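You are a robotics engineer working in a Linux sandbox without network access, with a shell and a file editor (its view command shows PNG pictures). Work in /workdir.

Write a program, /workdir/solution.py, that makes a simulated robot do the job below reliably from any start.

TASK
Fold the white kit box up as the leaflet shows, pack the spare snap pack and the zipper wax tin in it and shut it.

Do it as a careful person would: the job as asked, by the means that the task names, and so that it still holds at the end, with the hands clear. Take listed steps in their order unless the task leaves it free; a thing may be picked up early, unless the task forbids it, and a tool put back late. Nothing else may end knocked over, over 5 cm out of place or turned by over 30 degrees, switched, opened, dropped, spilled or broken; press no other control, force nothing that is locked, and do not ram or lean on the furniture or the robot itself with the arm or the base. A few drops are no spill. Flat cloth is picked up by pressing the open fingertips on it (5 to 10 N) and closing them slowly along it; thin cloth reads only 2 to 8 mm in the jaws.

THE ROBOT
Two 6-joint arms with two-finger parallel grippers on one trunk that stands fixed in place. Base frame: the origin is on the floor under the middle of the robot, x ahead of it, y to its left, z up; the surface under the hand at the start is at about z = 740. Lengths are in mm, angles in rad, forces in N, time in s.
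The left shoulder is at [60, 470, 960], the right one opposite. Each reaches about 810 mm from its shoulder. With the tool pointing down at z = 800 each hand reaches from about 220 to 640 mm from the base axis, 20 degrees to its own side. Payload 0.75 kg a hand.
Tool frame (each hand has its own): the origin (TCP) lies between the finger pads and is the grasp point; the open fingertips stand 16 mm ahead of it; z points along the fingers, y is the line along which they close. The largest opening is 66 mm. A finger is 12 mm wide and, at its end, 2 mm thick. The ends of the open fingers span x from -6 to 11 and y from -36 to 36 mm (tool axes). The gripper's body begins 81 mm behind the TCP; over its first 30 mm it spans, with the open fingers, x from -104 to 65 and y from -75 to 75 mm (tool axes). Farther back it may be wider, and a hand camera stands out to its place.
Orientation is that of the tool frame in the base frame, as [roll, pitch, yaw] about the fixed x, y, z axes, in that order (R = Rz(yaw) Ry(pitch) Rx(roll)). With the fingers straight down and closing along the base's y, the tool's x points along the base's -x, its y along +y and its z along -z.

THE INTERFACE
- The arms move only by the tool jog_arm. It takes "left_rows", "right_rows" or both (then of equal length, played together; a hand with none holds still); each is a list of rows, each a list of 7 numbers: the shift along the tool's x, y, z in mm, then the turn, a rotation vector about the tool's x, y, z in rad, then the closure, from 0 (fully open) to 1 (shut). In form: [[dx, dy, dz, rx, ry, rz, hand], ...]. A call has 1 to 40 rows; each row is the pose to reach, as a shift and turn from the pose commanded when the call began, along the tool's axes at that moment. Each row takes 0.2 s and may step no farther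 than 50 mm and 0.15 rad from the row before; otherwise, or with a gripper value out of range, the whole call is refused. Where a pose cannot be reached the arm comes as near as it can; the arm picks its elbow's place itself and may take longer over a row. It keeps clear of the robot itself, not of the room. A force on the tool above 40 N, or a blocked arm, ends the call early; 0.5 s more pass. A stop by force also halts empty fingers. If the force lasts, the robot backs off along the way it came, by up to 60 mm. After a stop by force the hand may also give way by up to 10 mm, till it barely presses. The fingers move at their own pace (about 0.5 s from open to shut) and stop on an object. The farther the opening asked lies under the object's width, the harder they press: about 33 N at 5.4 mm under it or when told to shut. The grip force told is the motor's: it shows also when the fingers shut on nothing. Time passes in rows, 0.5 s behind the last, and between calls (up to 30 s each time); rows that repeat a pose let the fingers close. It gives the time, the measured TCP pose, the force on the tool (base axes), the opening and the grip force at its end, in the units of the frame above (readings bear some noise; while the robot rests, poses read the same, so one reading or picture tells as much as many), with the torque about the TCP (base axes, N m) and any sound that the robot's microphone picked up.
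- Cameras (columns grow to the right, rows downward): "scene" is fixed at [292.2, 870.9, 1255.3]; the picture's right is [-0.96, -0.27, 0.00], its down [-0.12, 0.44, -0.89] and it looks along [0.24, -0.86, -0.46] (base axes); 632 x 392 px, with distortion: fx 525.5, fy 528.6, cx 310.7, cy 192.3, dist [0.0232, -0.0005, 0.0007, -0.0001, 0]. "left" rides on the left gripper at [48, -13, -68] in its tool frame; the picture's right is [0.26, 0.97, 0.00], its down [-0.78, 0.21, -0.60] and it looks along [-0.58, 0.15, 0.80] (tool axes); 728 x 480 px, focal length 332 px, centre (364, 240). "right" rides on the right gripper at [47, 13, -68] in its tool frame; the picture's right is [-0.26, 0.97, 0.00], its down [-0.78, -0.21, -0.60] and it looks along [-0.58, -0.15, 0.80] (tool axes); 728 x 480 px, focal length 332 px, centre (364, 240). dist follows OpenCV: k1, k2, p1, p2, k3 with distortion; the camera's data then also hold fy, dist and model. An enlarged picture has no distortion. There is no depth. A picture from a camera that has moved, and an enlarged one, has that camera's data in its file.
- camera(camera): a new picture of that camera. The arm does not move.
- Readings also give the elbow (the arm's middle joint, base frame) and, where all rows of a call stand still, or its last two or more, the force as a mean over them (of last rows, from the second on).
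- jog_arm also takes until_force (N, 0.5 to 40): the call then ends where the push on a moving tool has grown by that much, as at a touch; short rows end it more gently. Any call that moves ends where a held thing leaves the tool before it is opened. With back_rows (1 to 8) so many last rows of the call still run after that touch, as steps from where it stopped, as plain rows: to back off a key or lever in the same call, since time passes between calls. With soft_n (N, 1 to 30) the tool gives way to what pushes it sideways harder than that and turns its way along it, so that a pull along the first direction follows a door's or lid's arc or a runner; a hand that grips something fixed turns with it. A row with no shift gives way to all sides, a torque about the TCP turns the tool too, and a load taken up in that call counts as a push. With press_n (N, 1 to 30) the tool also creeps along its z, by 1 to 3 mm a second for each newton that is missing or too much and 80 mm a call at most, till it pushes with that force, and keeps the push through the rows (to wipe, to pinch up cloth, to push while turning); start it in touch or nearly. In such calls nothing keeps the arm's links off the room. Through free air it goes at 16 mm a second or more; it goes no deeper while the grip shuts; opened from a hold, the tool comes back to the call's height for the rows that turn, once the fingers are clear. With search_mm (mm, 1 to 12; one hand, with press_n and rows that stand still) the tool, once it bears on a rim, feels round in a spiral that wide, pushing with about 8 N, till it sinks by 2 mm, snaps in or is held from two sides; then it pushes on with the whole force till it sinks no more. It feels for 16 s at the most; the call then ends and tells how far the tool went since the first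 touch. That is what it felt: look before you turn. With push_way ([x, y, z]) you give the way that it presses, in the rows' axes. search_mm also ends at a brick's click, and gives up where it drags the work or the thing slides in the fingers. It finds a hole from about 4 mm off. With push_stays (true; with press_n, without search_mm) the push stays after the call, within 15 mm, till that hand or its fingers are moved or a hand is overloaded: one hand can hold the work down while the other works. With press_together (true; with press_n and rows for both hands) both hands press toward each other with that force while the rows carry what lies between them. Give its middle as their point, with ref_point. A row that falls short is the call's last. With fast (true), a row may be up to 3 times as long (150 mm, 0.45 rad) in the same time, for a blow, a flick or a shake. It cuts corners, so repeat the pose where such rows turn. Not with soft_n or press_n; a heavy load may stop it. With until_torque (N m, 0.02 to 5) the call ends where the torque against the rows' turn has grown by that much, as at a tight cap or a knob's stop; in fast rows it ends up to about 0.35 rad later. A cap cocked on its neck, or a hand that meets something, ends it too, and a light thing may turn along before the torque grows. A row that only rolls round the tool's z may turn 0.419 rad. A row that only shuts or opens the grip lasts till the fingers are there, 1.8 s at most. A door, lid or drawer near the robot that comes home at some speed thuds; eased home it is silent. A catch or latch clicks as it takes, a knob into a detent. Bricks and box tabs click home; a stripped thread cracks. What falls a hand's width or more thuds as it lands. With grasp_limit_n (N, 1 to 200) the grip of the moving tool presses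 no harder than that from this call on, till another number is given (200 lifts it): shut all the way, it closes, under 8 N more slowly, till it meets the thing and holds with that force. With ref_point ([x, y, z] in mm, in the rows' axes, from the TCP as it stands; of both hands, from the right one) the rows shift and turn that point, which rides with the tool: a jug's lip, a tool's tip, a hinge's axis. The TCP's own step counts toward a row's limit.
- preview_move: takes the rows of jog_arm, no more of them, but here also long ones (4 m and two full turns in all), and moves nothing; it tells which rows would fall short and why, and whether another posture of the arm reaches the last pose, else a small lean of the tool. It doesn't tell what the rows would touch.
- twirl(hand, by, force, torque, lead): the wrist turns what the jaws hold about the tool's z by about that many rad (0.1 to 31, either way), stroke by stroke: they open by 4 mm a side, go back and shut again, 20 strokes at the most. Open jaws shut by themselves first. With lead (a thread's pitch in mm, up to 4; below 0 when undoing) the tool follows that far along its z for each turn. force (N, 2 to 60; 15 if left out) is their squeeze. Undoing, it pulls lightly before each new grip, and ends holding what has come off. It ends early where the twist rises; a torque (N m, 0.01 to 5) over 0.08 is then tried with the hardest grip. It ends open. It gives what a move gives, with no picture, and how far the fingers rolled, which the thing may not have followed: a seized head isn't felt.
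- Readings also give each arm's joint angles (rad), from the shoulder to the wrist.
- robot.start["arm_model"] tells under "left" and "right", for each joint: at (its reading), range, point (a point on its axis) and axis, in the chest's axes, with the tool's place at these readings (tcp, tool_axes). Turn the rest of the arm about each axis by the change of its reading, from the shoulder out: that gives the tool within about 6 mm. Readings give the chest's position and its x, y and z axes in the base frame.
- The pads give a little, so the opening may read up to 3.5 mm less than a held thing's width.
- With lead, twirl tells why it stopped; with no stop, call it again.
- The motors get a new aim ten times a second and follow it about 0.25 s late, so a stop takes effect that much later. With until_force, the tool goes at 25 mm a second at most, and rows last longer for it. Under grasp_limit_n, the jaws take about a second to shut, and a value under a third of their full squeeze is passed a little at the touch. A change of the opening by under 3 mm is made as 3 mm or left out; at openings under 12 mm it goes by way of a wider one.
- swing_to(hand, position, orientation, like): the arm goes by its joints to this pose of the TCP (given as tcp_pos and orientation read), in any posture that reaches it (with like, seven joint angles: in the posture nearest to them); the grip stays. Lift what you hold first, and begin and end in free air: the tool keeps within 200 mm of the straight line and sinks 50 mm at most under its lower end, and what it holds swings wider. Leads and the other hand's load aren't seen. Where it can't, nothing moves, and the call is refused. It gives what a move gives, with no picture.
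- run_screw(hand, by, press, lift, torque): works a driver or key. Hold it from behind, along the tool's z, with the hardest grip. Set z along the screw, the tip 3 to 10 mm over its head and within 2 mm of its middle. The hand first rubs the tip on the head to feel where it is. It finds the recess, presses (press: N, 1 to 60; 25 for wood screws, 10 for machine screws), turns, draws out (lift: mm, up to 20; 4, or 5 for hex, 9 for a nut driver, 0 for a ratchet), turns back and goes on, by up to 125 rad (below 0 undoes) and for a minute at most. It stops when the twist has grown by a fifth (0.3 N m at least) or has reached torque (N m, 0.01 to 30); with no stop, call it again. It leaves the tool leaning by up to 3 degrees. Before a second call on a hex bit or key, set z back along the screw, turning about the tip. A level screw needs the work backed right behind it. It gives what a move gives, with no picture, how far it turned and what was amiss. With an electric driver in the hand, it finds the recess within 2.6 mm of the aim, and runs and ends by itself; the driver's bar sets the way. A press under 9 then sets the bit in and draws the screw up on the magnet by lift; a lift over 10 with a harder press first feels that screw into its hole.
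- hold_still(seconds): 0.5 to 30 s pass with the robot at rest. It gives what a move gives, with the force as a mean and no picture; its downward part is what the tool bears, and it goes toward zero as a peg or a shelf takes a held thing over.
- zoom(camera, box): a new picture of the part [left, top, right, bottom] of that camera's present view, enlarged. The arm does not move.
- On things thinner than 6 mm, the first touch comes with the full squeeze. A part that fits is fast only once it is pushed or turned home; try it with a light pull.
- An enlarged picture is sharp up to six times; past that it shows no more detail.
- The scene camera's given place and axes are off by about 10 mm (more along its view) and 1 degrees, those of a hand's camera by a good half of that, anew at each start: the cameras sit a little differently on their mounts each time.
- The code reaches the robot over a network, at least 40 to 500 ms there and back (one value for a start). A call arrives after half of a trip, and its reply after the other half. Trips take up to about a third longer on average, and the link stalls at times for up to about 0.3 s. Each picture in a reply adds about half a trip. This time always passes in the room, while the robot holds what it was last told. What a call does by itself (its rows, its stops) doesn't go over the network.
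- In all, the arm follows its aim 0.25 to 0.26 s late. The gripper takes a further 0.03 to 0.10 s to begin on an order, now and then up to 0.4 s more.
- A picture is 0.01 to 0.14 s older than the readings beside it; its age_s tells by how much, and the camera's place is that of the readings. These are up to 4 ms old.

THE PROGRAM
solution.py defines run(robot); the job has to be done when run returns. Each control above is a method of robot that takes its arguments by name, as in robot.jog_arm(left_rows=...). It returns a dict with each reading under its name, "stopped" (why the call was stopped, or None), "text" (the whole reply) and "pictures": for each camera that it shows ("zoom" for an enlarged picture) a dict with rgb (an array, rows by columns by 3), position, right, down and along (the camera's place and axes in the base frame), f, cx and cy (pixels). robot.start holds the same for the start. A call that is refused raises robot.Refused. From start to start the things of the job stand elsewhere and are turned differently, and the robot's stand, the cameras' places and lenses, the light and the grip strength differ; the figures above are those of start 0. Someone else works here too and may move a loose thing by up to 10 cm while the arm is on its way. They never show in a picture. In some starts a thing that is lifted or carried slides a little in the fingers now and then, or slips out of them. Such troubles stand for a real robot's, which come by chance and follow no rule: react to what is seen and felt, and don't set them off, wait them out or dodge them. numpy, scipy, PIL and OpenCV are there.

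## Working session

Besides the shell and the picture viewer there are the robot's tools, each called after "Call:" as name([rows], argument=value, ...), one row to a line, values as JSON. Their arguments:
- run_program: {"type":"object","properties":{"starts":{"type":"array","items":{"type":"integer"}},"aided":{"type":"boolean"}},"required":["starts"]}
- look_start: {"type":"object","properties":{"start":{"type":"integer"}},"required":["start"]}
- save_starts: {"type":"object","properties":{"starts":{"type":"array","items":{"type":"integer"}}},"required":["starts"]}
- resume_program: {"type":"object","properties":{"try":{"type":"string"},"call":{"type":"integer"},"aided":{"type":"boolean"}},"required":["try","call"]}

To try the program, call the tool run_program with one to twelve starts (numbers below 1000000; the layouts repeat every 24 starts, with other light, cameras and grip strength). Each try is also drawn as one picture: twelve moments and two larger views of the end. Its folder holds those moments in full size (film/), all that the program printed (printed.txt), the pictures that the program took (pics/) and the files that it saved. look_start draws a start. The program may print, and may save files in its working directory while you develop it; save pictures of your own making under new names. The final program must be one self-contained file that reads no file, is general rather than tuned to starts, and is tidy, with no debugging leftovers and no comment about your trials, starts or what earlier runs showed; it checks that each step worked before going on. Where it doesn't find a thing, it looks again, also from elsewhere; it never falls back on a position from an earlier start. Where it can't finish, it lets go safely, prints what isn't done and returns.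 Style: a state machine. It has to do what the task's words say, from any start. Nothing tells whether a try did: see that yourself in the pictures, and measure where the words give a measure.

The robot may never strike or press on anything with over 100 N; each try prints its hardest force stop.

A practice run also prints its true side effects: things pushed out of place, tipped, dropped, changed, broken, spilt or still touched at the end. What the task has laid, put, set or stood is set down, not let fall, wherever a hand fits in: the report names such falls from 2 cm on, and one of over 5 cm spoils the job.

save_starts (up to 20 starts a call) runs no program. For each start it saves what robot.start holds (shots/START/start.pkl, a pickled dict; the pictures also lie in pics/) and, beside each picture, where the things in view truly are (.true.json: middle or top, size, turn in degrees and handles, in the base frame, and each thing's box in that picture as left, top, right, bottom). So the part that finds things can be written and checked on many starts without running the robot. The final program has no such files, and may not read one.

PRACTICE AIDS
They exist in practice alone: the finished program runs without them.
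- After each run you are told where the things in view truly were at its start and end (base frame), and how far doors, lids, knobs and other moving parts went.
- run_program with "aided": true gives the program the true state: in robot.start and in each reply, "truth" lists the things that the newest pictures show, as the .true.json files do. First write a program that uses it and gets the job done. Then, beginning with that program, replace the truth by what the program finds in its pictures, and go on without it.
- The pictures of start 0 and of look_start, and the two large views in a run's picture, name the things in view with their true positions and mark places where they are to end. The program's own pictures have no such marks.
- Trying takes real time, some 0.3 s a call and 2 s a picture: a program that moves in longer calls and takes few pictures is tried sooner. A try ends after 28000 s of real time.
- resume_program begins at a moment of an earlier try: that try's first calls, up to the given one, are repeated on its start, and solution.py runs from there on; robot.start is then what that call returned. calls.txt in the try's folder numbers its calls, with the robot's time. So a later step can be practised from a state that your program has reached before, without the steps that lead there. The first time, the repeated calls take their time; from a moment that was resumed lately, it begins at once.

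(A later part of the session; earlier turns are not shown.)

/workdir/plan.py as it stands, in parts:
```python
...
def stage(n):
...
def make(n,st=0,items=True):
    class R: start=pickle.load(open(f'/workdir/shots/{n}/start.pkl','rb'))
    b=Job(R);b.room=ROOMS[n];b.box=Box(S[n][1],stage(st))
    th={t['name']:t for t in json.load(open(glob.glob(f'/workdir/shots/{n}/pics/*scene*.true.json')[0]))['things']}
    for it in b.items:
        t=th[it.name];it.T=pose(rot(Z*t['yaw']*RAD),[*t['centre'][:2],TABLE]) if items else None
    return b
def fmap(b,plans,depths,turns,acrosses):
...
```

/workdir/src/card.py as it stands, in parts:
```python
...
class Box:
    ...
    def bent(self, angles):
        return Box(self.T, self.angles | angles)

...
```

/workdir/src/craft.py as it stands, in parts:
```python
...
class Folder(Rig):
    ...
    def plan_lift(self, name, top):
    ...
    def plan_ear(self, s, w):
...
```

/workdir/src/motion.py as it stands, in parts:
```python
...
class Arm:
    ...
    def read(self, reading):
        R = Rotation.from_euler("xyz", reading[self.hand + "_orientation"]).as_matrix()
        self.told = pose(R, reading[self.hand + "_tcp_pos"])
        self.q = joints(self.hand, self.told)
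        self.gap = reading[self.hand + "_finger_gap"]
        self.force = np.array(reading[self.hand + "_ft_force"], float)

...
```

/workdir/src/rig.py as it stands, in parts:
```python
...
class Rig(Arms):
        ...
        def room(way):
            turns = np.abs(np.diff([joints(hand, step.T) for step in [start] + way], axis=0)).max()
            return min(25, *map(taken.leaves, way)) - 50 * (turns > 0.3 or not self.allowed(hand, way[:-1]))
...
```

```bash
cd /workdir; cat src/craft.py
```

```text
from rig import *
# ---8<---
# ---------------------------------------------------------------- folding

WALL = 55.0
LID_END = 244.9
SET = 0.6
FRONT_EARS = [("ear", s, -1) for s in (1, -1)]
SWINGS = (0, 10, -10, 20, -20, 30, -30)
# Where the upper and the lower fingertip go to roll the front wall: how far in from its foot, and how high.
ROLL = [(-96, 40, -97.2, 38.4), (-75, 68, -76.2, 66.4), (-53, 88, -81, 48), (-25, 101, -59, 52), (-1, 104, -36, 54), (19, 100, -18, 51),
        (35, 88, -13, 46), (45, 73, -11, 40), (48, 57, -9, 27), (46, 42, -6, 15), (39, 28, -4.5, 13), (29, 18, -4.5, 13), (17, 13, -4, 13)]


# For a finger that turns a panel up: the panel's length, where along its crease it may be taken, and where it is pushed.
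REACH = {"side": (WALL, (-95, 50), (43, -10)), "front": (116, (-74, 74), (43, 0)), "wing": (47.3, (184, 214), (35, 196)),
         "flap": (45.8, (-61, 61), (34, -30)), "back": (178.2, (-76, 76), (165, 0))}
# Where the box may lie for a step: how deep on the table, how turned against the edge, and how far to the left.
STATIONS = {"side": ((44, 50, 55, 38), (-90, -95, -85), (50, 20, 80)),
            "front": ((46, 40, 52), (0, 6, -6), (0, 30, -30, 60, 90, 120)),
            "roll": ((60, 80, 48), (0, 6, -6), (0, 30, -30, 60, 90)),
            "wing": ((180, 186, 174), (90, 95, 85), (0, 30, -30, 60)),
            "flap": ((122, 116, 104, 92), (20, 16, 12), (-50, -20, -80, 10)),
            "back": ((116, 122, 104, 92, 80), (20, 16, 12, 8), (-50, -20, -80, 10)),
            "lid": ((120, 100, 150), (10, 20, 0, -15), (0, -40, 40, 80))}


def kind(name):
    return name if isinstance(name, str) else name[0]


def holding_spots(name):
    """Where a finger may hold the card down while the panel is turned up, the best places first."""
    if name == "flap":
        return [(u, v) for v in (168, 156) for u in (35, 50, 20)]
    if kind(name) == "wing":
        return [(-name[1] * u, v) for u in (10, 30, 50) for v in (160, 148)]
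    away = {"front": (0, 1), "back": (0, -0.01)}.get(name) or (-name[1], 0)
    spots = itertools.product((-45, -22, 0, 22, 45), (-35, -12, 12, 35))
    return sorted(spots, key=lambda spot: abs(np.dot(spot, away) - 25) + 0.2 * math.hypot(*spot))


def ramp(x, *pairs):
    return float(np.interp(x, *zip(*pairs)))


class Crease:
    """A level crease. Points are given from a place on it: so far out from it, and so high above it."""

    def __init__(self, box, name, along=0.0):
        parent, point, axis, _ = PANELS[name]
        T = box.frames()[parent]
        self.axis = T[:3, :2] @ axis
        self.out = np.cross(Z, self.axis)
        self.along = T[:3, :2] @ np.abs(axis)
        self.centre = apply(T, lift(point)) + along * self.along

    def at(self, out, height, along=0.0):
        return self.centre + out * self.out + height * Z + along * self.along

    def around(self, radius, angle, behind=2.5, along=0.0):
        """A point behind the panel when that stands at the angle."""
        cosine, sine = math.cos(angle * RAD), math.sin(angle * RAD)
        return self.at(radius * cosine + behind * sine, radius * sine - behind * cosine, along)

    def facing(self, pitch, swing, flip):
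        """The tool's axes with the fingers' faces along the crease, pointing down across it and by swing along it."""
        return pointing(heading_of(-self.out), pitch, flip) @ rot(Y * swing * RAD)

    def hand(self):
        """The hand on whose side the panel lies."""
        return "left" if self.out[1] > 0 else "right"


class Folder(Rig):
    """Folds the creases of the box, one hand holding it down while the other works."""

    # -- placing the box for a step

    def station(self, depth, turn, across=0.0):
        """The box with its middle so deep on the table, turned against the edge, and so far to the left."""
        inward = self.room.inward
        left = np.array([-inward[1], inward[0]])
        ahead = (self.room.edge + depth) * inward
        middle = ahead + left * (across - ahead[1] / left[1])
        return self.kept_on_table(Box.at(*middle, heading_of(inward) + turn, self.box.angles))

    def stations(self, depths, turns, acrosses):
        """All such places, those that are made of the first of each list first."""
        ranked = sorted(itertools.product(*map(enumerate, (depths, turns, acrosses))), key=lambda picks: sum(k for k, _ in picks))
        return (self.station(*(value for _, value in picks)) for picks in ranked)

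    def imagine(self, box, plan):
        """What plan gives with the box lying so, or None if it finds no way."""
        trial = copy.copy(self)
        trial.box = box
        try:
            return plan(trial)
        except Stuck:
            return None

    def arrange(self, plan, *places):
        """Gives what plan makes of the box, after moving the box to one of the places if that is needed."""
        for _ in range(8):
            if found := self.imagine(self.box, plan):
                return found
            goal = next((box for box in self.stations(*places) if self.imagine(box, plan)), None)
            if goal is None:
                raise Stuck("there is no place on the table where the hands have room for it")
            if max(self.box.angles["side", s] for s in (-1, 1)) > 60:
                self.carry(goal)
            else:
                self.slide(goal)
            self.look()
        raise Stuck("the box does not get to where the hands need it")

    def drags(self, path):
        """Ways to pinch a standing wall and take the box along the path, each with how good it is."""
        walls = [((s * 86.5, v), (1, 0), [("side", s)])
                 for v in (0, 25, -25) for s in (1, -1) if self.box.angles["side", s] > 60]
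        if self.box.angles["inner"] > 80:
            walls = [((u, -63.3), (0, 1), carried_by("front") + FRONT_EARS) for u in (0, 35, -35)] + walls
        for (k, (spot, normal, names)), hand, tilt, flip in itertools.product(
                enumerate(walls), HANDS, (0, 15, -15, 30, -30), (90, -90)):
            grasp = holding(rot(lift(normal) * tilt * RAD) @ pointing(heading_of(normal), 90, flip), [2.5, 0, TIP], lift(spot, 27))
            way = [Step(box.T @ grasp, 0.0) for box in path]
            way = [Step(way[0].T, 44.0)] + way + [Step(way[-1].T, 30.0)]
            spare = min(self[hand].spare(step.T) for step in way)
            turns = np.abs(np.diff([joints(hand, step.T) for step in way], axis=0)).max()
            if turns < 0.5 and self.allowed(hand, way + [self.above(hand, way[0]), self.above(hand, way[-1])]):
                if clearance(hand, way[0], standing(self.box, names)) > 4:
                    yield min(spare, 0.3) - abs(tilt) / 150 - k / 100, hand, way

    def carry(self, goal):
        """Drags the box by a wall toward the goal, as far as one hand can take it."""
        path = self.slide_path(goal)
        while not (options := list(self.drags(path))):
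            if len(path) <= 2:
                raise Stuck("no hand can take the box there")
            path = path[:max(2, len(path) * 3 // 4)]
        _, hand, way = max(options, key=lambda option: option[0])
        self.approach(**{hand: way[0]})
        self.pinch(hand)
        self.place(90, **{hand: [step.shifted(3 * Z) for step in way[1:-1]] + [way[-2].shifted(Z)]})
        self.grip(hand, way[-1].gap)
        self.box = path[-1]
        self.park(hand)

    # -- one hand holds, the other works

    def choose(self, hand, ways, walls, room=4):
        """The first of the ways, each given in parts, that the hand can go without touching the walls."""
        for parts in ways:
            way = sum(parts, [])
            if self.allowed(hand, way + [self.above(hand, way[0]), self.above(hand, way[-1])]):
                if all(clearance(hand, step, walls) > room for step in way):
                    return parts
        raise Stuck(f"the {hand} hand finds no room")

    def helper(self, worker, spots, way, bends, height=2 * HALF_CARD):
        """How the other hand can hold the box down, out of the way of the worker and of the panels as they move."""
        walls = np.vstack([standing(self.box.bent(angles)) for angles in [{}] + bends])
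        taken = Sweep(worker, [self.above(worker, way[0])] + way + [self.above(worker, way[-1])], walls[walls[:, 2] > TABLE + height + 1])
        return {OTHER[worker]: self.holder(OTHER[worker], [self.box.point(u, v, height) for u, v in spots], taken)}

    def work(self, speed, hand, way):
        """Goes a way in touch with the card. A panel that slips from between the fingers is no reason to stop."""
        for _ in range(4):
            if self.move(speed, **{hand: way}):
                return
            if "left the tool" not in self.reply["stopped"]:
                break
            way = way[np.argmin([np.linalg.norm(tip_of(step.T) - self[hand].tip) for step in way]):]
        raise Stuck("a finger was stopped")

    def pinch(self, hand):
        self.grip(hand, 0)
        if self[hand].gap < 0.9:
            raise Stuck("the fingers shut on nothing")

    def let_go(self, hand):
        """Lifts the working hand and then the holding one, and takes both out of view."""
        self.rise(hand)
        self.release(OTHER[hand])
        self.park(hand)
        self.park(OTHER[hand])

    def scoops(self, crease, length, span):
        """Places along a panel's edge where it overhangs the table, with points that lead a finger under it there."""
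        slope = self.room.inward @ crease.along[:2]
        for overhang in (22, 18, 30):
            along = -(self.room.depth(crease.at(length - 6, 0)) + overhang) / math.copysign(max(abs(slope), 0.1), slope)
            if span[0] < along < span[1] and abs(slope) > 0.5:
                yield along, [crease.at(length + out, height, along) for out, height in ((38, 16), (12, -6), (1, -6), (-7, -3))]

    # -- turning a panel up with one finger

    def shovels(self, name, top):
        """Ways for a finger to get behind a panel, to turn it up to an angle, and to let it spring back."""
        crease, now = Crease(self.box, name), self.box.angles[name]
        length, span, (radius, middle) = REACH[kind(name)]
        starts = list(self.scoops(crease, length, span)) if now < 25 else [(middle, [])]
        angles = np.linspace(8 if now < 25 else now - 20, top, round(top / 7))
        for swing, pitch, (along, entry), flip in itertools.product(SWINGS, (46, 54), starts, (90, -90)):
            arc = [crease.around(ramp(angle, (30, length - 12), (60, radius)), angle,
                                 ramp(angle, (10, 4), (40, 2.5)), ramp(angle, (25, along), (70, middle))) for angle in angles]
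            back = [point for point, angle in zip(arc, angles) if angle > min(SET * (top - 10) - 18, 70)][::-1]
            parts = entry or [arc[0] + 25 * crease.out], arc, back + [back[-1] + 25 * crease.out + 10 * Z]
            yield [[blade(crease.facing(pitch, swing, flip), point, crease.out) for point in part] for part in parts]

    def plan_lift(self, name, top):
        hand = Crease(self.box, name).hand()
        parts = self.choose(hand, self.shovels(name, top), standing(self.box, carried_by(name) + FRONT_EARS * (name == "front")))
        bends = [{name: angle} for angle in np.linspace(0, top, 8)]
        swept = np.vstack([standing(self.box.bent(angles)) for angles in bends])
        if ((swept[:, 0] < STAND[0] - 9) & (swept[:, 2] > TABLE + 30) & (swept[:, 2] < STAND[1])).any():
            raise Stuck("the card would meet the robot's stand")
        return hand, parts, self.helper(hand, holding_spots(name), sum(parts, []), bends)

    def turn_up(self, name, top, seconds):
        """Bends a panel to an angle and keeps it there for a while, so that the crease sets."""
        hand, (entry, arc, back), holder = self.arrange(lambda rig: rig.plan_lift(name, top), *STATIONS[kind(name)])
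        self.press(**holder)
        self.approach(**{hand: entry[0]})
        self.work(30, hand, entry[1:] + arc[:1])
        self.work(60, hand, arc[1:])
        self.wait(seconds)
        self.probe(hand, arc[-1])
        self.move(80, True, **{hand: back})
        self.box = self.box.bent({name: SET * (top - 10)})
        self.let_go(hand)

    # -- the ears

    def twists(self, name, inward, places, bends):
        """Ways to hold a panel by its faces at a place on its edge, and turn it with the hand."""
        for place, tilt, flip in itertools.product(places, (0, 10, -10, 18, -18), (1, -1)):
            grasp = holding(rot(Z * tilt * RAD) @ axes(lift(inward), y=flip * Z), [2.5, 0, TIP], lift(place) + 16 * lift(inward))
            way = [Step(self.box.bent(angles).frames()[name] @ grasp, 0.0) for angles in bends]
            yield [[Step(way[0].T, 42.0)] + way[1:]]

    def plan_ear(self, s, w):
        side, ear = ("side", s), ("ear", s, w)
        hand = Crease(self.box, side).hand()
        bends = [{ear: angle, side: ramp(angle, (0, self.box.angles[side]), (40, 85))}
                 for angle in np.linspace(max(self.box.angles[ear], -12), 168, 23)]
        ways = self.twists(ear, (-s, 0), [(s * 139.7, w * v) for v in (101, 94, 87)], bends)
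        way, = self.choose(hand, ways, standing(self.box, [side, ear]))
        return hand, way, self.helper(hand, [(-s * u, v) for u, v in ((60, 150), (100, 195), (60, 220))], way, [])

    def fold_ear(self, s, w):
        turns = [-90 + s * turn for turn in (8, 14, 2)]
        hand, way, holder = self.arrange(lambda rig: rig.plan_ear(s, w), (55, 45), turns, (40, 10, 70))
        self.press(**holder)
        self.approach(**{hand: way[0]})
        self.pinch(hand)
        self.work(90, hand, way[1:])
        self.wait(5)
        self.work(90, hand, way[:12:-1])
        self.grip(hand, 24)
        self.box = self.box.bent({("ear", s, w): 90})
        self.let_go(hand)

    # -- the front wall and its roll

    def rolls(self):
        """Ways for one finger to roll the front wall's upper part in, while the other backs the wall."""
        crease = Crease(self.box, "front")
        for swing, flip in itertools.product(SWINGS, (90, -90)):
            yield [[blade(crease.facing(math.atan2(a - c, b - d) / RAD, swing, flip), crease.at(-a, b), -crease.out,
                          max(0, math.hypot(a - c, b - d) - 2)) for a, b, c, d in ROLL]]

    def plan_roll(self):
        hand = Crease(self.box, "front").hand()
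        way, = self.choose(hand, self.rolls(), standing(self.box, carried_by("front") + FRONT_EARS))
        bends = [{"front": 90, "top": angle} for angle in (0, 30, 60, 90, 120)]
        return hand, way, self.helper(hand, [(u, v) for v in (35, 45) for u in (10, -10, 30, -30)], way, bends)

    def roll_front(self):
        """Rolls the wall in and pinches it. Rocking the hand back then lifts the tabs over the floor into their slots."""
        hand, way, holder = self.arrange(lambda rig: rig.plan_roll(), *STATIONS["roll"])
        crease = Crease(self.box, "front")
        self.press(**holder)
        self.approach(**{hand: way[0]})
        self.work(45, hand, way[1:])
        self.pinch(hand)
        held = self[hand].now
        for _ in range(3):
            self.work(30, hand, [Step(turn_about(tip_of(held) + 9 * crease.out, crease.axis * turn * RAD) @ held, 0.0)
                                 for turn in (-9, 3)])
            self.probe(hand)
            if self[hand].gap < 10:
                break
        self.grip(hand, 30)
        self.box = self.box.bent({"front": 90, "top": 80, "inner": 100})
        self.let_go(hand)

    def presser(self, spots, height):
        """A hand and a pose for it to press on one of the spots of the box from above."""
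        for spot, pitch, hand, turn in itertools.product(spots, (90, 80, 70), HANDS, (0, 180, 90, -90)):
            point = self.box.point(*spot, height)
            lean = rot(np.cross(unit(point - SHOULDER[hand]), Z) * (90 - pitch) * RAD)
            step = fingertip(lean @ pointing(self.box.yaw + turn, 90, 0), point)
            if self.allowed(hand, [step, step.shifted(50 * Z)]) and clearance(hand, step.shifted(8 * Z), standing(self.box)) > 4:
                return {hand: step}
        raise Stuck("no hand can press there")

    def lock_tabs(self):
        """Presses on the rolled wall, so that its tabs click into the floor."""
        goal = self.presser([(0, -62.5)], WALL + 3)
        self.press(14, **goal)
        self.release(*goal)
        self.box = self.box.bent({"top": 93, "inner": 87})
        self.park(*goal)
```

```bash
cd /workdir; cat src/pack.py src/job.py
```

```text
from craft import *
# ---8<---
# ---------------------------------------------------------------- packing and shutting

SQUEEZE = 14.0
FLAP = 45.8
TUCK_SLOPE = 150


class Packer(Folder):
    """Puts the things into the box and shuts it."""

    # -- packing

    def lies_inside(self, item):
        """Whether the thing lies on the box's floor, clear of where the wings and the flap come down."""
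        if item.T is None:
            return False
        corners = apply(inv(self.box.T) @ item.T, item.corners)
        return np.abs(corners[:, 0]).max() < 75 and np.abs(corners[:, 1] - 5).max() < 56

    def places_for(self, item):
        """Where across the box the thing may be put, beside what lies there already."""
        taken = [apply(inv(self.box.T) @ other.T, other.corners)[:, 0] for other in self.items
                 if other is not item and other.packed]
        half = item.corners[:, 0].max()
        for side in (1, -1):
            inner = max((side * corners).max() for corners in taken) if taken else -np.inf
            if inner + 2 * half + 5 < 72:
                yield side * (np.clip((inner + 72) / 2, abs(item.across), 70 - half) if taken else abs(item.across))

    def plan_transfer(self, item):
        """A hand, and its poses for taking the thing and for setting it down."""
        trial = copy.copy(self)
        trial.items = [other for other in self.items if other is not item]
        trial.room = copy.copy(self.room)
        trial.room.back = max(self.room.back, self.room.depth(item.points()).max() + 25)
        walls, options = standing(self.box), []

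        def fits(hand, step, room):
            return trial.allowed(hand, [step, step.shifted(80 * Z)]) and clearance(hand, step, walls) > room
        for hand, (grasp, turns) in itertools.product(HANDS, item.grasps()):
            pick = next((step for gap in (OPEN, item.width + 10) if fits(hand, step := Step(item.T @ grasp, gap), 3)), None)
            for turn, across in itertools.product(turns, self.places_for(item)) if pick else ():
                put = Step(self.box.T @ pose(rot(Z * turn * RAD), [across, 3, 2 * HALF_CARD]) @ grasp, item.width + 9)
                if fits(hand, put, 1):
                    spare = min(0.3, *(self[hand].spare(step.T) for step in (pick, put)))
                    wrist = abs(joints(hand, pick.T)[5] - joints(hand, put.T)[5])
                    options.append((spare - 2 * (1 + grasp[2, 2]) - 0.03 * wrist, hand, pick, put))
        if not options:
            raise Stuck(f"no hand can take the {item.name} to the box")
        return max(options, key=lambda option: option[0])[1:]

    def aim_at(self, hand, item):
        """Looks at the thing from the hand above it; tells whether it lies where it was thought to."""
        view = self.picture(hand)
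        share, T = item.fit(view, item.T, 10)
        if share < 0.5:
            self.spot_items([view, self.picture("scene")])
            return False
        moved, item.T = offset(T, item.T), T
        return np.linalg.norm(moved[:2]) < 8 and abs(moved[5]) < 0.15

    def transfer(self, item):
        """Takes the thing and sets it down in the box, carrying it as low as the walls allow."""
        for _ in range(4):
            hand, pick, put = self.plan_transfer(item)
            self.approach(**{hand: pick.shifted(70 * Z)})
            before = item.T
            if self.aim_at(hand, item):
                break
            if item.T is None:
                raise Stuck(f"the {item.name} is no longer there")
        else:
            raise Stuck(f"the {item.name} does not stay in one place")
        pick = Step(item.T @ inv(before) @ pick.T, pick.gap)
        self.place(60, **{hand: [pick.shifted(30 * Z), pick]})
        self.grip(hand, 0, grasp_limit_n=SQUEEZE)
        self.probe(hand, pick)
        self.carry_item(hand, item, [Step(pick.shifted(70 * Z).T, 0.0)], 80)
        self.carry_item(hand, item, self.route(hand, self[hand].step, Step(put.shifted(68 * Z).T, 0.0), 1, TABLE + 72), 150)
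        self.carry_item(hand, item, [Step(put.shifted(8 * Z).T, 0.0)], 60)
        self.move(20, **{hand: [Step(put.T, 0.0, -1.5 * Z)]})
        self.probe(hand, put)
        item.T = put.T @ inv(pick.T) @ item.T
        self.grip(hand, put.gap, grasp_limit_n=200)
        self.move(60, True, **{hand: [self[hand].step.shifted(70 * Z)]})
        self.park(hand)

    def carry_item(self, hand, item, way, speed):
        if abs(self[hand].gap - item.width + 1.5) > 5 or not self.place(speed, 2.5, **{hand: way}):
            raise Stuck(f"the {item.name} is not in the fingers")

    def plan_fetch(self, item):
        """A way for a fingertip to draw a far thing over the table to where a hand can take it."""
        others = np.vstack([card_points(self.box)] + [other.points() for other in self.items if other is not item and other.T is not None])
        trial = copy.copy(self)
        trial.items = [other for other in self.items if other is not item]
        trial.room = copy.copy(self.room)
        trial.room.back = max(self.room.back, self.room.depth(item.points()).max() + 15)
        top = apply(item.T, THICKNESS * Z)
        hand = min(HANDS, key=lambda hand: np.linalg.norm(top - SHOULDER[hand]))
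        heading = heading_of(top - SHOULDER[hand])
        for far, turn, pitch in itertools.product((70, 110, 150), (0, 25, -25, 50, -50, 90, -90), (75, 65, 55, 45)):
            shift = rot(Z * (heading + turn) * RAD) @ X * -far
            way = [fingertip(pointing(heading, pitch, 180), top + shift * t) for t in np.linspace(0, 1, 5)]
            there = copy.copy(item)
            there.T = pose(p=shift) @ item.T
            gaps = np.linalg.norm((others[:, None] - [top + shift * t for t in (0.5, 1)])[..., :2], axis=-1)
            if gaps.min() > 50 and self.room.depth(top + shift) > 60 and trial.allowed(hand, way + [way[0].shifted(60 * Z)]):
                if trial.imagine(self.box, lambda rig: rig.plan_transfer(there)):
                    return hand, way
        raise Stuck(f"the {item.name} is out of reach")

    def fetch(self, item):
        hand, way = self.plan_fetch(item)
        self.approach(**{hand: way[0].shifted(60 * Z)})
        if self.aim_at(hand, item):
            hand, way = self.plan_fetch(item)
            self.place(60, **{hand: [way[0].shifted(10 * Z)]})
            self.move(30, **{hand: [way[0], Step(way[0].T, 0.0, -6 * Z)]})
            self.move(50, **{hand: [Step(step.T, 0.0, -6 * Z) for step in way[1:]]})
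            self.release(hand)
        self.park(hand)

    # -- shutting

    def closed_to(self, slope, flap=None):
        """The box with its lid turned so far over from flat, the back wall having gone first."""
        back = min(90, slope - ramp(slope, (40, 0), (100, 10)))
        return self.box.bent({"back": back, "lid": slope - back, "flap": flap or self.box.angles["flap"]})

    def closer(self, slope, swing, flip):
        """The shut fingers on the outside of the lid. They begin at its end and slide toward its crease."""
        point = apply(self.closed_to(slope).frames()["lid"], [0, LID_END - ramp(slope, (60, 12), (125, 63)), -HALF_CARD])
        R = Crease(self.box, "back").facing(ramp(slope, (90, 32), (150, 50)), swing, flip)
        return Step(holding(R, [2.5, 0, TIP], point), 0.0)

    def tucks(self, top):
        """Ways for the shut fingers, their near face upright, to push the edge of the flap in under the raised lid."""
        for swing, roll in itertools.product((0, 15, -15, 30, -30), (0, 180)):
            R = pointing(self.box.yaw + 90, 66, 0) @ rot(X * swing * RAD) @ rot(Z * roll * RAD)
            corner = max(block((-3, 8), [0], [TIP]), key=lambda p: (R @ p)[2])
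            edges = [apply(self.closed_to(TUCK_SLOPE, flap).frames()["flap"], [0, LID_END + FLAP, -HALF_CARD])
                     for flap in np.linspace(min(self.box.angles["flap"], 70) - 8, top, 8)]
            arc = [Step(holding(R, corner, edge - 9 * Z), 0.0) for edge in edges]
            yield [[arc[0].shifted(-25 * self.box.T[:3, 1])], arc]

    def plan_shut(self, top=107):
        """The hand for the lid and how it is turned, and the other hand's way for the flap."""
        hand = Crease(self.box, "back").hand()
        for turned in itertools.product(SWINGS, (90, -90)):
            way = [self.closer(slope, *turned) for slope in np.linspace(25, 180, 12)]
            if self.allowed(hand, way + [self.above(hand, way[0]), self.above(hand, way[-1])]):
                taken = Sweep(hand, [self.closer(slope, *turned) for slope in (TUCK_SLOPE, 166)])
                ways = (parts for parts in self.tucks(top) if taken.leaves(parts[-1][-1]) > 4)
                if tuck := self.imagine(self.box, lambda rig: rig.choose(OTHER[hand], ways, standing(self.box, carried_by("back")), 0)):
                    return hand, turned, tuck
        raise Stuck("the hands have no room to shut the box")

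    def turn_lid(self, slope, speed):
        """Takes the finger on the lid along with it to a slope."""
        hand, turned = self.on_lid
        now = self.box.angles["back"] + self.box.angles["lid"]
        self.work(speed, hand, [self.closer(s, *turned) for s in np.linspace(now, slope, math.ceil(abs(slope - now) / 10) + 1)[1:]])
        self.box = self.closed_to(slope)
        self.probe(hand, self.closer(slope, *turned))

    def lower_lid(self):
        """Pushes the back wall upright and the lid over until its flap hangs just above the front wall."""
        hand, turned, _ = self.arrange(lambda rig: rig.plan_shut(), *STATIONS["lid"])
        first = self.closer(self.box.angles["back"] + self.box.angles["lid"] - 15, *turned)
        self.on_lid = hand, turned
        self.approach(**{hand: first.shifted(30 * self.box.T[:3, 1])})
        self.work(50, hand, [first])
        self.turn_lid(TUCK_SLOPE, 50)

    def tuck_flap(self, top):
        """Bends the flap in with the free hand and lowers the lid until the flap has passed the front wall."""
        hand = OTHER[self.on_lid[0]]
        start, arc = self.plan_shut(top)[2]
        self.place(60, **{hand: start})
        self.work(25, hand, arc)
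        self.probe(hand, arc[-1])
        self.turn_lid(166, 20)
        self.move(40, True, **{hand: [arc[-1].shifted(10 * Z - 45 * self.box.T[:3, 1])]})
        self.box = self.box.bent({"flap": 95})

    def press_lid(self):
        hand, turned = self.on_lid
        self.turn_lid(180, 20)
        self.move(20, **{hand: [Step(self.closer(180, *turned).T, 0.0, -3 * Z)]})
        self.probe(hand)
        self.wait(6)
        self.box = self.box.bent({"flap": 88})
        self.release(hand)
        self.park(OTHER[hand])
        self.park(hand)
from pack import *
from collections import Counter
# ---8<---
# ---------------------------------------------------------------- the job

# For each kind of panel: how far it is turned, for how many seconds, how far at most, where it should come to rest, and where at least.
BENDS = {"side": (157, 6, 168, 87.5, 83), "front": (92, 3, 92, 45, 28), "wing": (168, 5, 176, 97, 92),
         "flap": (120, 2, 135, 61, 48), "back": (97, 4, 100, 40, 28)}
ATTEMPTS = 5


class Job(Packer):
    """The state machine. Each state does one thing, looks at the result, and names the state to go on with."""

    def __init__(self, robot):
        super().__init__(robot)
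        self.tops = {name: bend[0] for name, bend in BENDS.items()}
        self.attempts = Counter()
        self.on_lid = None

    def attempt(self, what):
        self.attempts[what] += 1
        if self.attempts[what] > ATTEMPTS:
            raise GiveUp(f"{what} did not work")

    def bend(self, *names):
        """Folds the first of the panels that does not stand high enough yet; tells whether there was one."""
        _, seconds, most, rest, least = BENDS[kind(names[0])]
        for name in names:
            if self.box.angles[name] < least:
                self.attempt(f"folding {name}")
                self.turn_up(name, self.tops[kind(name)], seconds)
                self.look(name)
                if self.box.angles[name] > 0.7 * rest:
                    self.tops[kind(name)] = min(most, self.tops[kind(name)] + (rest - self.box.angles[name]) / SET)
                return True
        return False

    def survey(self):
        self.attempt("finding the box")
        self.calibrate()
        self.look()
        return "sides"

    def sides(self):
        return "sides" if self.bend(("side", -1), ("side", 1)) else "ears"

    def ears(self):
        for s, w in itertools.product((-1, 1), (1, -1)):
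            if self.box.angles["ear", s, w] < 65:
                self.attempt(f"folding {'ear', s, w}")
                self.fold_ear(s, w)
                self.look(("ear", s, w))
                return "ears"
        return "front"

    def front(self):
        return "front" if self.bend("front") else "roll"

    def roll(self):
        self.attempt("rolling the front wall")
        self.roll_front()
        self.look("front", "top", "inner")
        return "lock" if self.box.angles["top"] + self.box.angles["inner"] > 160 else "roll"

    def lock(self):
        self.attempt("locking the tabs")
        self.lock_tabs()
        self.look("front", "top", "inner")
        if self.clicks >= 2:
            return "wings"
        return "lock" if self.attempts["locking the tabs"] % 2 else "roll"

    def wings(self):
        return "wings" if self.bend(("wing", -1), ("wing", 1)) else "flap"

    def flap(self):
        return "flap" if self.bend("flap") else "back"

    def back(self):
        return "back" if self.bend("back") else "pack"

    def pack(self):
        for item in self.items:
            item.packed = self.lies_inside(item)
        if not any(item.packed for item in self.items):
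            self.arrange(lambda rig: rig.plan_shut(), *STATIONS["lid"])
        for item in self.items:
            if not item.packed:
                self.attempt(f"packing the {item.name}")
                if item.T is None:
                    raise Stuck(f"the {item.name} is not to be seen")
                elif self.imagine(self.box, lambda rig: rig.plan_transfer(item)):
                    self.transfer(item)
                else:
                    self.fetch(item)
                self.look()
                return "pack"
        return "lower"

    def lower(self):
        self.attempt("lowering the lid")
        self.lower_lid()
        start, _ = self.plan_shut()[2]
        self.approach(**{OTHER[self.on_lid[0]]: start[0].shifted(-20 * self.box.T[:3, 1])})
        return "tuck"

    def tuck(self):
        self.attempt("tucking the flap in")
        self.look("lid", "flap")
        self.tuck_flap(104 + 3 * self.attempts["tucking the flap in"])
        self.look("lid", "flap")
        if self.box.angles["flap"] > 82:
            return "shut"
        self.turn_lid(TUCK_SLOPE, 20)
        return "tuck"

    def shut(self):
        self.press_lid()
        self.wait(3)
        self.look("back", "lid")
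        return "done" if self.box.angles["back"] + self.box.angles["lid"] > 172 else "lower"

    def recover(self):
        """Lets go of whatever is held, takes the hands away, and looks at everything anew."""
        for hand in HANDS:
            self.grip(hand, min(OPEN, self[hand].gap + 20), grasp_limit_n=200)
        self.rise(*HANDS)
        if self.room:
            self.park(*HANDS)

    def run(self, state="survey"):
        while state != "done":
            try:
                state = getattr(self, state)()
            except Stuck as trouble:
                print(f"In state {state}: {trouble}.")
                self.attempt(f"getting on in state {state}")
                self.recover()
                if state != "survey":
                    self.look()
                state = "lower" if state in ("tuck", "shut") else state
```

```bash
cd /workdir; cat src/ops.py mock.py mockall.sh plan.py solution.py; cat src/dev3.py
```

```text
from job import *
from dev import extra
import pickle,time,os
np.set_printoptions(precision=1,suppress=True,linewidth=200)
NAMES={'front':'front wall','top':'wall top','inner':'inner wall','back':'back wall','lid':'lid','flap':'lid flap'}
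for s,n in ((-1,'left'),(1,'right')):
    NAMES['side',s]=n+' side';NAMES['wing',s]=n+' lid wing';NAMES['ear',s,-1]=n+' front ear';NAMES['ear',s,1]=n+' back ear'
def short(k): return k if isinstance(k,str) else k[0][0]+''.join('-+'[x>0] for x in k[1:])
def packv(v):
    d={k:x for k,x in v.__dict__.items() if k not in('smooth','hidden','shade','rgb')};d['png']=cv2.imencode('.png',v.rgb)[1];return d
def unpackv(d):
    v=View(dict(rgb=cv2.imdecode(d['png'],1),f=d['focus'][0],fy=d['focus'][1],cx=d['centre'][0],cy=d['centre'][1],position=d['told'][:3,3],right=d['told'][:3,0],down=d['told'][:3,1],along=d['told'][:3,2]),d['camera'],d['tool']);v.eye=d['eye'];return v
def fmt(A): return ' '.join(f'{short(k)}={v:.0f}' for k,v in A.items() if abs(v)>.9 and not(k[0] in('side','ear') and A.get('inner',0)>80 and abs(v-91)<3.5))
class Ops(Job):
    truth=None;t=0;n=0;mock=False;cheat=True;stop=None
    def take(s,r):
        super().take(r)
        if s.truth is None: s.truth={};s.n=-1
        s.t=r.get('time_s',s.t);s.n+=1
        for t in r.get('truth') or []:
            k=t['name'].replace('white kit box ','');o=s.truth.get(k)
            if o and 'centre' in t and k in('white kit box','spare snap pack','zipper wax tin') and (math.dist(o['centre'],t['centre'])>25 or t['tilt']>6 and t['tilt']>o['tilt']+3): print('  ~',s.n,k,o['centre'],'->',t['centre'],'tilt',t['tilt']) if k!='white kit box' or not s.__dict__.get('moving') else 0
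            s.truth[k]=t
        e=[l for l in extra(r) if l.strip()] if 'text' in r else []
        if e and 'time_s' in r and len(r.get('pictures') or [])<2: print('  !',s.n,[l[:160] for l in e])
        return r
    def true_angles(s): return {k:float(s.truth[n]['now']) for k,n in NAMES.items() if n in s.truth}
    def true_error(s):
        t=s.truth.get('white kit box')
        return f"tilt {t['tilt']} true-est {np.r_[np.array(t['centre'][:2])-s.box.T[:2,3],(t['yaw']-s.box.yaw+90)%180-90]}" if t else ''
    def views(s):
        s.last=super().views();return s.last
    def look(s,*creases):
        if s.mock:
            for it in s.items:
                t=s.truth[it.name]
                if it.T is None: it.T=pose(rot(Z*t['yaw']*RAD),[*t['centre'][:2],TABLE])
            return
        before=s.box
        if s.cheat:
            views=s.views();A=s.true_angles();D=np.diag([20,20,.3,.002,.002,.1])**2
            f=Fit(views,s.box.bent(A),D,None,20,.003)
            if f.share<.45:
                g=search_box(s.picture('scene'),s.box.bent(A))[0];f2=Fit(views,g,D,None,20,.003);print('  searched',f.share,f2.share);f=max(f,f2,key=lambda f:f.share)
            s.box=f.box.level();s.spot_items([s.picture('scene')]+views[1:]);o=f'fit {f.share:.2f}'
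        else:
            super().look(*creases);A=s.true_angles();o='est: '+fmt({k:v for k,v in s.box.angles.items() if k in creases or abs(v-A.get(k,v))>5})
        its=[None if it.T is None else (np.array(s.truth[it.name]['centre'][:2])-it.T[:2,3]).round() if it.name in s.truth else it.T[:2,3].round() for it in s.items]
        print(f'look #{s.n} t={s.t:.0f}',fmt(A),o,'moved',offset(s.box.T,before.T)[[0,1,5]]/[1,1,RAD],s.true_error(),'items',*its)
        pickle.dump(dict(views=[packv(v) for v in s.last],creases=creases,before=before,box=s.box,true=A,truth=s.truth.get('white kit box'),hands={h:s[h].step for h in HANDS},items=[it.T for it in s.items],n=s.n),open('looks.pkl','ab'))
    def probe(s,hand,step=None):
        if s.mock or not s.cheat: print('    probe gap',s[hand].gap,'F',s[hand].force,'err',None if step is None else s[hand].tip-tip_of(step.T));return
        F=s[hand].force;s.picture('scene');print('    probe',fmt(s.true_angles()),s.true_error(),'gap',s[hand].gap,'F',F,'err',None if step is None else s[hand].tip-tip_of(step.T))
    def aim_at(s,hand,item):
        if s.mock: return True
        T=item.T;r=super().aim_at(hand,item);print('    aim',r,None if item.T is None else offset(item.T,T)[[0,1,5]]/[1,1,RAD]);return r
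    def attempt(s,what):
        print('#--',what,s.attempts[what]+1,'call',s.n);super().attempt(what)
    def press(b,force=HOLD,**steps):
        if len(steps)==1:
            for h,st in steps.items(): print('  holder',h,apply(inv(b.box.T),tip_of(st.T))[:2].round(),'pitch',round(math.asin(-st.T[2,2])/RAD))
        super().press(force,**steps)
    def carry(b,goal):
        print('#carry',goal.T[:2,3],round(goal.yaw));b.moving=1;super().carry(goal)
    def slide(b,goal):
        print('#slide',goal.T[:2,3],round(goal.yaw));b.moving=1;super().slide(goal)
    def arrange(b,*a):
        r=super().arrange(*a);b.moving=0;return r
    def fetch(s,item):
        print('#fetch',item.name)
        if s.mock: w=s.plan_fetch(item)[1]
        super().fetch(item)
        if s.mock: item.T=pose(p=tip_of(w[-1].T)-tip_of(w[0].T))@item.T
    def lock_tabs(s):
        super().lock_tabs();s.clicks+=2*s.mock
    def calibrate(s):
        super().calibrate();print('misfits',s.calibration.misfits,'room',round(heading_of(s.room.inward),1),round(s.room.edge),round(s.room.back))
    def save(s,tag):
        if s.mock: return
        d={k:v for k,v in s.__dict__.items() if k not in('robot','reply','last')};c=d['calibration']=copy.copy(s.calibration);c.fits=[]
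        v=d['scene']=copy.copy(s.scene);v.rgb=v.smooth=v.hidden=v.shade=None
        pickle.dump(d,open(f'state_{s.n}.pkl','wb'));print('#== state',tag,'call',s.n)
    @classmethod
    def load(c,robot,path):
        s=c.__new__(c);s.__dict__.update(pickle.load(open(path,'rb')));s.robot=robot;s.reply=robot.start;return s
def _saving(name):
    def state(s):
        if name==s.stop: return 'done'
        s.save(name);return getattr(Job,name)(s)
    setattr(Ops,name,state)
for _n in 'sides ears front roll lock wings flap back pack lower tuck shut'.split(): _saving(_n)
"""kinematic dry run: python mock.py start   (pictures are those of the start; Dev.mock=True; calibrate is skipped)"""
import os;os.environ['OMP_NUM_THREADS']=os.environ['OPENBLAS_NUM_THREADS']='1'
import sys,pickle,json,glob,runpy,copy; sys.path.insert(0,'/workdir/src')
from ops import *
import rig
class Refused(Exception):pass
class Fake:
    Refused=Refused
    def __init__(s,n):
        d=pickle.load(open(f'/workdir/shots/{n}/start.pkl','rb'));s.pics=d['pictures']
        s.truth=json.load(open(glob.glob(f'/workdir/shots/{n}/pics/*scene*.true.json')[0]))['things']
        s.T={h:pose(Rotation.from_euler('xyz',d[h+'_orientation']).as_matrix(),d[h+'_tcp_pos']) for h in HANDS};s.gap={h:66. for h in HANDS};s.t=0;s.n=0
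        s.start=dict(s.rep(),pictures=s.pics)
    def rep(s):
        r=dict(time_s=s.t,stopped=None,text='',truth=s.truth,pictures={})
        for h in HANDS:
            r.update({h+'_tcp_pos':s.T[h][:3,3].tolist(),h+'_orientation':Rotation.from_matrix(s.T[h][:3,:3]).as_euler('xyz').tolist(),h+'_finger_gap':max(s.gap[h],47 if getattr(s,'limit',200)<100 else 1.8),h+'_ft_force':[0,0,0],h+'_finger_force':0})
        return r
    def jog_arm(s,left_rows=None,right_rows=None,**k):
        rows={h:r for h,r in zip(HANDS,(left_rows,right_rows)) if r};T0=dict(s.T);s.limit=k.get('grasp_limit_n',getattr(s,'limit',200));s.n+=1;warn={}
        N=len(next(iter(rows.values())));assert 1<=N<=40
        for i in range(N):
            for h,r in rows.items():
                T=T0[h]@pose(rot(r[i][3:6]),r[i][:3]);D=inv(s.T[h])@T;assert 0<=r[i][6]<=1
                assert np.linalg.norm(D[:3,3])<=50 and np.linalg.norm(rotvec(D[:3,:3]))<=.15
                q0=joints(h,s.T[h]);s.T[h]=T;s.gap[h]=66*(1-r[i][6]);q=joints(h,T)
                if (q<JOINT_LOW).any() or (q>JOINT_HIGH).any() or np.abs(forward(h,q)-T).max()>.5 or np.abs(q-q0).max()>.6: warn[h+' limit']=q.round(2).tolist()
                if q[4]<.12: warn[h+' singular']=q.round(2).tolist()
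                p=hand_points(h,Step(T,s.gap[h]))
                if ((p[:,0]<182)&(p[:,2]<836)).any(): warn[h+' stand']=1
                if hasattr(Fake,'room') and Fake.room.depth(p).max()>Fake.room.back: warn[h+' back']=round(Fake.room.depth(p).max()-Fake.room.back)
            g=clearance('left',Step(s.T['left'],s.gap['left']),hand_points('right',Step(s.T['right'],s.gap['right'])))
            if g<warn.get('hands',5): warn['hands']=round(g,1)
        s.t+=N*.2+.5
        key=tuple(sorted(warn))
        if warn and key!=getattr(s,'last',None):
            import traceback;print('WARN call',s.n,warn,[f.name for f in traceback.extract_stack()[-7:-2]])
        if warn or s.n>getattr(s,'lastn',0)+3: s.last=key
        if warn: s.lastn=s.n
        return s.rep()
    def hold_still(s,seconds): s.t+=seconds;s.n+=1;return s.rep()
    def camera(s,camera): s.n+=1;return dict(stopped=None,text='taken',truth=s.truth,pictures={camera:s.pics[camera]})
    def zoom(s,camera,box): s.n+=1;return dict(stopped=None,text='taken',truth=s.truth,pictures={'zoom':s.pics[camera]})
import motion;motion.trailing=lambda h,T:(np.zeros(6),np.zeros(6));motion.STIFFNESS=motion.STIFFNESS*1e6
Ops.mock=True
def load(c,robot,path):
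    s=c.__new__(c);s.__dict__.update(pickle.load(open(path,'rb')));s.robot=robot;s.views=[];s.reply=robot.start;Fake.room=s.room
    for h in HANDS: robot.T[h]=s[h].told;robot.gap[h]=s[h].gap;s[h].aim=Step(s[h].told,s[h].gap)
    return s
Ops.load=classmethod(load)
import builtins;P=builtins.print
builtins.print=lambda *x,**k:P(*x,**{'end':'\n' if '-v' in sys.argv else ' ',**k}) if 'file' in k or '-v' in sys.argv or (x and str(x[0]).startswith(('WARN','In state','#c','#s','#f'))) else None
import functools
for n in [int(a) for a in sys.argv[1:] if a!='-v'] or [20]:
    def calibrate(s):
        s.calibration.misfits=0
        s.box=Box(pickle.load(open('/workdir/scenes.pkl','rb'))[n][1]);s.room=Fake.room=pickle.load(open('/workdir/rooms.pkl','rb'))[n];s.park(*HANDS)
        for h in HANDS:
            for st in s.viewpoints(h,4): s.travel(**{h:st})
            s.park(h)
    Rig.calibrate=calibrate
    F=Fake(n);t=time.time()
    try: runpy.run_path('/workdir/solution.py')['run'](F);P(n,'ok',F.n,'calls',round(F.t),'s; cpu',round(time.time()-t))
    except (Stuck,GiveUp) as e: P(n,'STUCK',e)
#!/bin/bash
# mockall.sh starts...
cd /workdir; printf '%s\n' "$@" | xargs -P2 -I{} sh -c 'python mock.py {} > /tmp/mock_{}.txt 2>&1'; for n in "$@"; do sed 's/#//g; s/\. */ /g' /tmp/mock_$n.txt | cut -c1-${W:-700}; done
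import os;os.environ['OMP_NUM_THREADS']=os.environ['OPENBLAS_NUM_THREADS']='1'
import sys,json,glob; sys.path.insert(0,'/workdir/src')
from ops import *
S=pickle.load(open('/workdir/scenes.pkl','rb'));ROOMS=pickle.load(open('/workdir/rooms.pkl','rb'))
def stage(n):
    A={}
    if n>=1: A|={('side',s):87.5 for s in(-1,1)}|{('ear',s,w):-15 for s in(-1,1) for w in(-1,1)}
    if n>=2: A|={('ear',s,w):90 for s in(-1,1) for w in(-1,1)}
    if n>=3: A|={'front':45}
    if n>=4: A|={'front':90,'top':93,'inner':87}
    if n>=5: A|={('wing',s):97 for s in(-1,1)}
    if n>=6: A|={'flap':61}
    if n>=7: A|={'back':40}
    return A
def make(n,st=0,items=True):
    class R: start=pickle.load(open(f'/workdir/shots/{n}/start.pkl','rb'))
    b=Job(R);b.room=ROOMS[n];b.box=Box(S[n][1],stage(st))
    th={t['name']:t for t in json.load(open(glob.glob(f'/workdir/shots/{n}/pics/*scene*.true.json')[0]))['things']}
    for it in b.items:
        t=th[it.name];it.T=pose(rot(Z*t['yaw']*RAD),[*t['centre'][:2],TABLE]) if items else None
    return b
def fmap(b,plans,depths,turns,acrosses):
    for t in turns:
        print('turn',t,'across',acrosses)
        for d in depths:
            row=[]
            for a in acrosses:
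                box=b.station(d,t,a);row.append(''.join(k if b.imagine(box,p) else '.' for k,p in plans.items())+('*' if abs(b.room.depth(box.T[:3,3])-d)>1 or abs(box.T[1,3]-a)>4 else ' '))
            print('  ',d,*row)
import sys; sys.path.insert(0,'/workdir/src')
from ops import *
def run(robot):
    b=Ops(robot);b.run()
from rig import *
from dev import extra
import pickle,time,os
np.set_printoptions(precision=1,suppress=True,linewidth=200)
NAMES={'front':'front wall','top':'wall top','inner':'inner wall','back':'back wall','lid':'lid','flap':'lid flap'}
for s,n in ((-1,'left'),(1,'right')):
    NAMES['side',s]=n+' side';NAMES['wing',s]=n+' lid wing';NAMES['ear',s,-1]=n+' front ear';NAMES['ear',s,1]=n+' back ear'
def short(k): return k if isinstance(k,str) else k[0][0]+''.join('-+'[x>0] for x in k[1:])
class DevMixin:
    truth=None;t=0;n=0;views=None;mock=False
    def take(s,r):
        super().take(r)
        if s.truth is None: s.truth={};s.views=[];s.n=-1
        s.t=r.get('time_s',s.t);s.n+=1
        for t in r.get('truth') or []: s.truth[t['name'].replace('white kit box ','')]=t
        e=[l for l in extra(r) if l.strip()] if 'text' in r else []
        if e and 'time_s' in r and len(r.get('pictures') or [])<2: print('  !',s.n,[l[:160] for l in e])
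        return r
    def true_angles(s): return {k:float(s.truth[n]['now']) for k,n in NAMES.items() if n in s.truth}
    def peek(s,tag='',use=True,fit=True):
        """picture + true angles; refit pose with them"""
        view=s.close_up(np.vstack([s.box.corners(),s.box.point(0,0,110)]));A=s.true_angles()
        if use and not s.mock: s.box=s.box.bent(A)
        o=''
        if fit and not s.mock:
            f=Fit(view,s.box.bent(A),np.diag([20,20,.3,.002,.002,.1])**2,None,20)
            if f.share<.45:
                g=search_box(s.picture('scene'),s.box.bent(A))[0];view=s.close_up(g.corners());f2=Fit(view,g,np.diag([20,20,.3,.002,.002,.1])**2,None,20);print('  searched',f.share,f2.share);f=max(f,f2,key=lambda f:f.share)
            d=offset(f.box.T,s.box.T)[[0,1,5]]/[1,1,RAD];s.box=Box(f.box.level().T,s.box.angles);o=f'moved {d} fit {f.share:.2f}'
        print(f'{tag} #{s.n} t={s.t:.0f}',' '.join(f'{short(k)}={v:.0f}' for k,v in A.items() if abs(v)>.9 and not(k[0] in('side','ear') and A.get('inner',0)>80 and abs(v-91)<3.5)),o,'tilt',s.truth['white kit box']['tilt'],'true-est',np.r_[np.array(s.truth['white kit box']['centre'][:2])-s.box.T[:2,3],(s.truth['white kit box']['yaw']-s.box.yaw+90)%180-90])
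        if not s.mock: pickle.dump(dict(tag=tag,view={k:v for k,v in view.__dict__.items() if k not in('smooth','hidden')},box=s.box.bent(A),hands={h:s[h].step for h in HANDS},n=s.n),open('peeks.pkl','ab'))
        return A
    def err(s,h,step,tag=''):
        print('   ',tag,h,'err',s[h].tip-tip_of(step.T),'F',s[h].force,'gap',s[h].gap)
    def save(s,tag):
        d={k:v for k,v in s.__dict__.items() if k not in('robot','reply','views')};pickle.dump(d,open(f'state_{tag}.pkl','wb'));print('saved',tag,'call',s.n)
    @classmethod
    def load(c,robot,path):
        s=c.__new__(c);s.__dict__.update(pickle.load(open(path,'rb')));s.robot=robot;s.views=[];s.reply=robot.start;return s
class Dev(DevMixin,Rig): pass
```

```bash
cd /workdir; python - <<'E'
import re
s=open('src/craft.py').read()
s=s.replace('''"front": ((46, 40, 52), (0, 6, -6), (0, 30, -30, 60, 90, 120)),
            "roll": ((60, 80, 48), (0, 6, -6), (0, 30, -30, 60, 90)),''','''"front": ((56, 50, 64, 44), (-8, -12, -4), (20, 0, 50, -20, 80)),
            "roll": ((60, 75, 50), (-8, -12, -4), (20, 0, 50, -20, 80)),''')
open('src/craft.py','w').write(s)
E
cat > t15.py <<'E'
from plan import *
for n in (15,0):
    b=make(n,0);print('layout',n,'edge',b.room.edge,'back',b.room.back)
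    def second(r):
        r.box=r.box.bent({('side',-1):87,('ear',-1,1):-15,('ear',-1,-1):-15});return r.plan_lift(('side',1),157)
    def ear(s,w,done):
        def f(r):
            r.box=r.box.bent(stage(1)|{('ear',*d):90 for d in done});return r.plan_ear(s,w)
        return f
    O=[(-1,1),(-1,-1),(1,1),(1,-1)]
    fmap(b,{'L':lambda r:r.plan_lift(('side',-1),157),'R':second}|{'abcd'[k]:ear(*O[k],O[:k]) for k in range(4)},(38,46,54,62),(-85,-90,-95),(20,50,80))
E
time python t15.py
```

```text
layout 15 edge 261.11225171438633 back 363.00213295047524
turn -85 across (20, 50, 80)
   38 ..abcd  ..abcd  ..abcd 
   46 ..abcd  ..abcd  ..abcd 
   54 LRabcd  LRabcd  LRabcd 
   62 L.abcd  L.abcd  L.abcd 
turn -90 across (20, 50, 80)
   38 ..abcd  ..abcd  ..abcd 
   46 LRabcd  LRabcd  LRabcd 
   54 LRabcd  LRabcd  LRabcd 
   62 LRabcd  LRabcd  LRabcd 
turn -95 across (20, 50, 80)
   38 L.abcd  L.abcd  L.abcd 
   46 L.abcd  L.abcd  L.abcd 
   54 LRabcd  LRabcd  LRabcd 
   62 .Rabcd  .Rabcd  .Rabcd 
layout 0 edge 308.895584540888 back 362.49999999999994
turn -85 across (20, 50, 80)
   38 LRabcd  LRabcd  LRabcd 
   46 LRabcd  LRabcd  LRabcd 
   54 LRabcd  LRabcd  LRabcd 
   62 LRabcd  LRabcd  LRabcd 
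turn -90 across (20, 50, 80)
   38 LRabcd  LRabcd  LRabcd 
   46 LRabcd  LRabcd  LRabcd 
   54 LRabcd  LRabcd  LRabcd 
   62 LRabcd  LRabcd  LRabcd 
turn -95 across (20, 50, 80)
   38 LRabcd  LRabcd  LRabcd 
   46 LRabcd  LRabcd  LRabcd 
   54 LRabcd  LRabcd  LRabcd 
   62 LRabcd  LRabcd  LRabcd 
real	0m44.911s
user	0m44.738s
sys	0m0.052s
```

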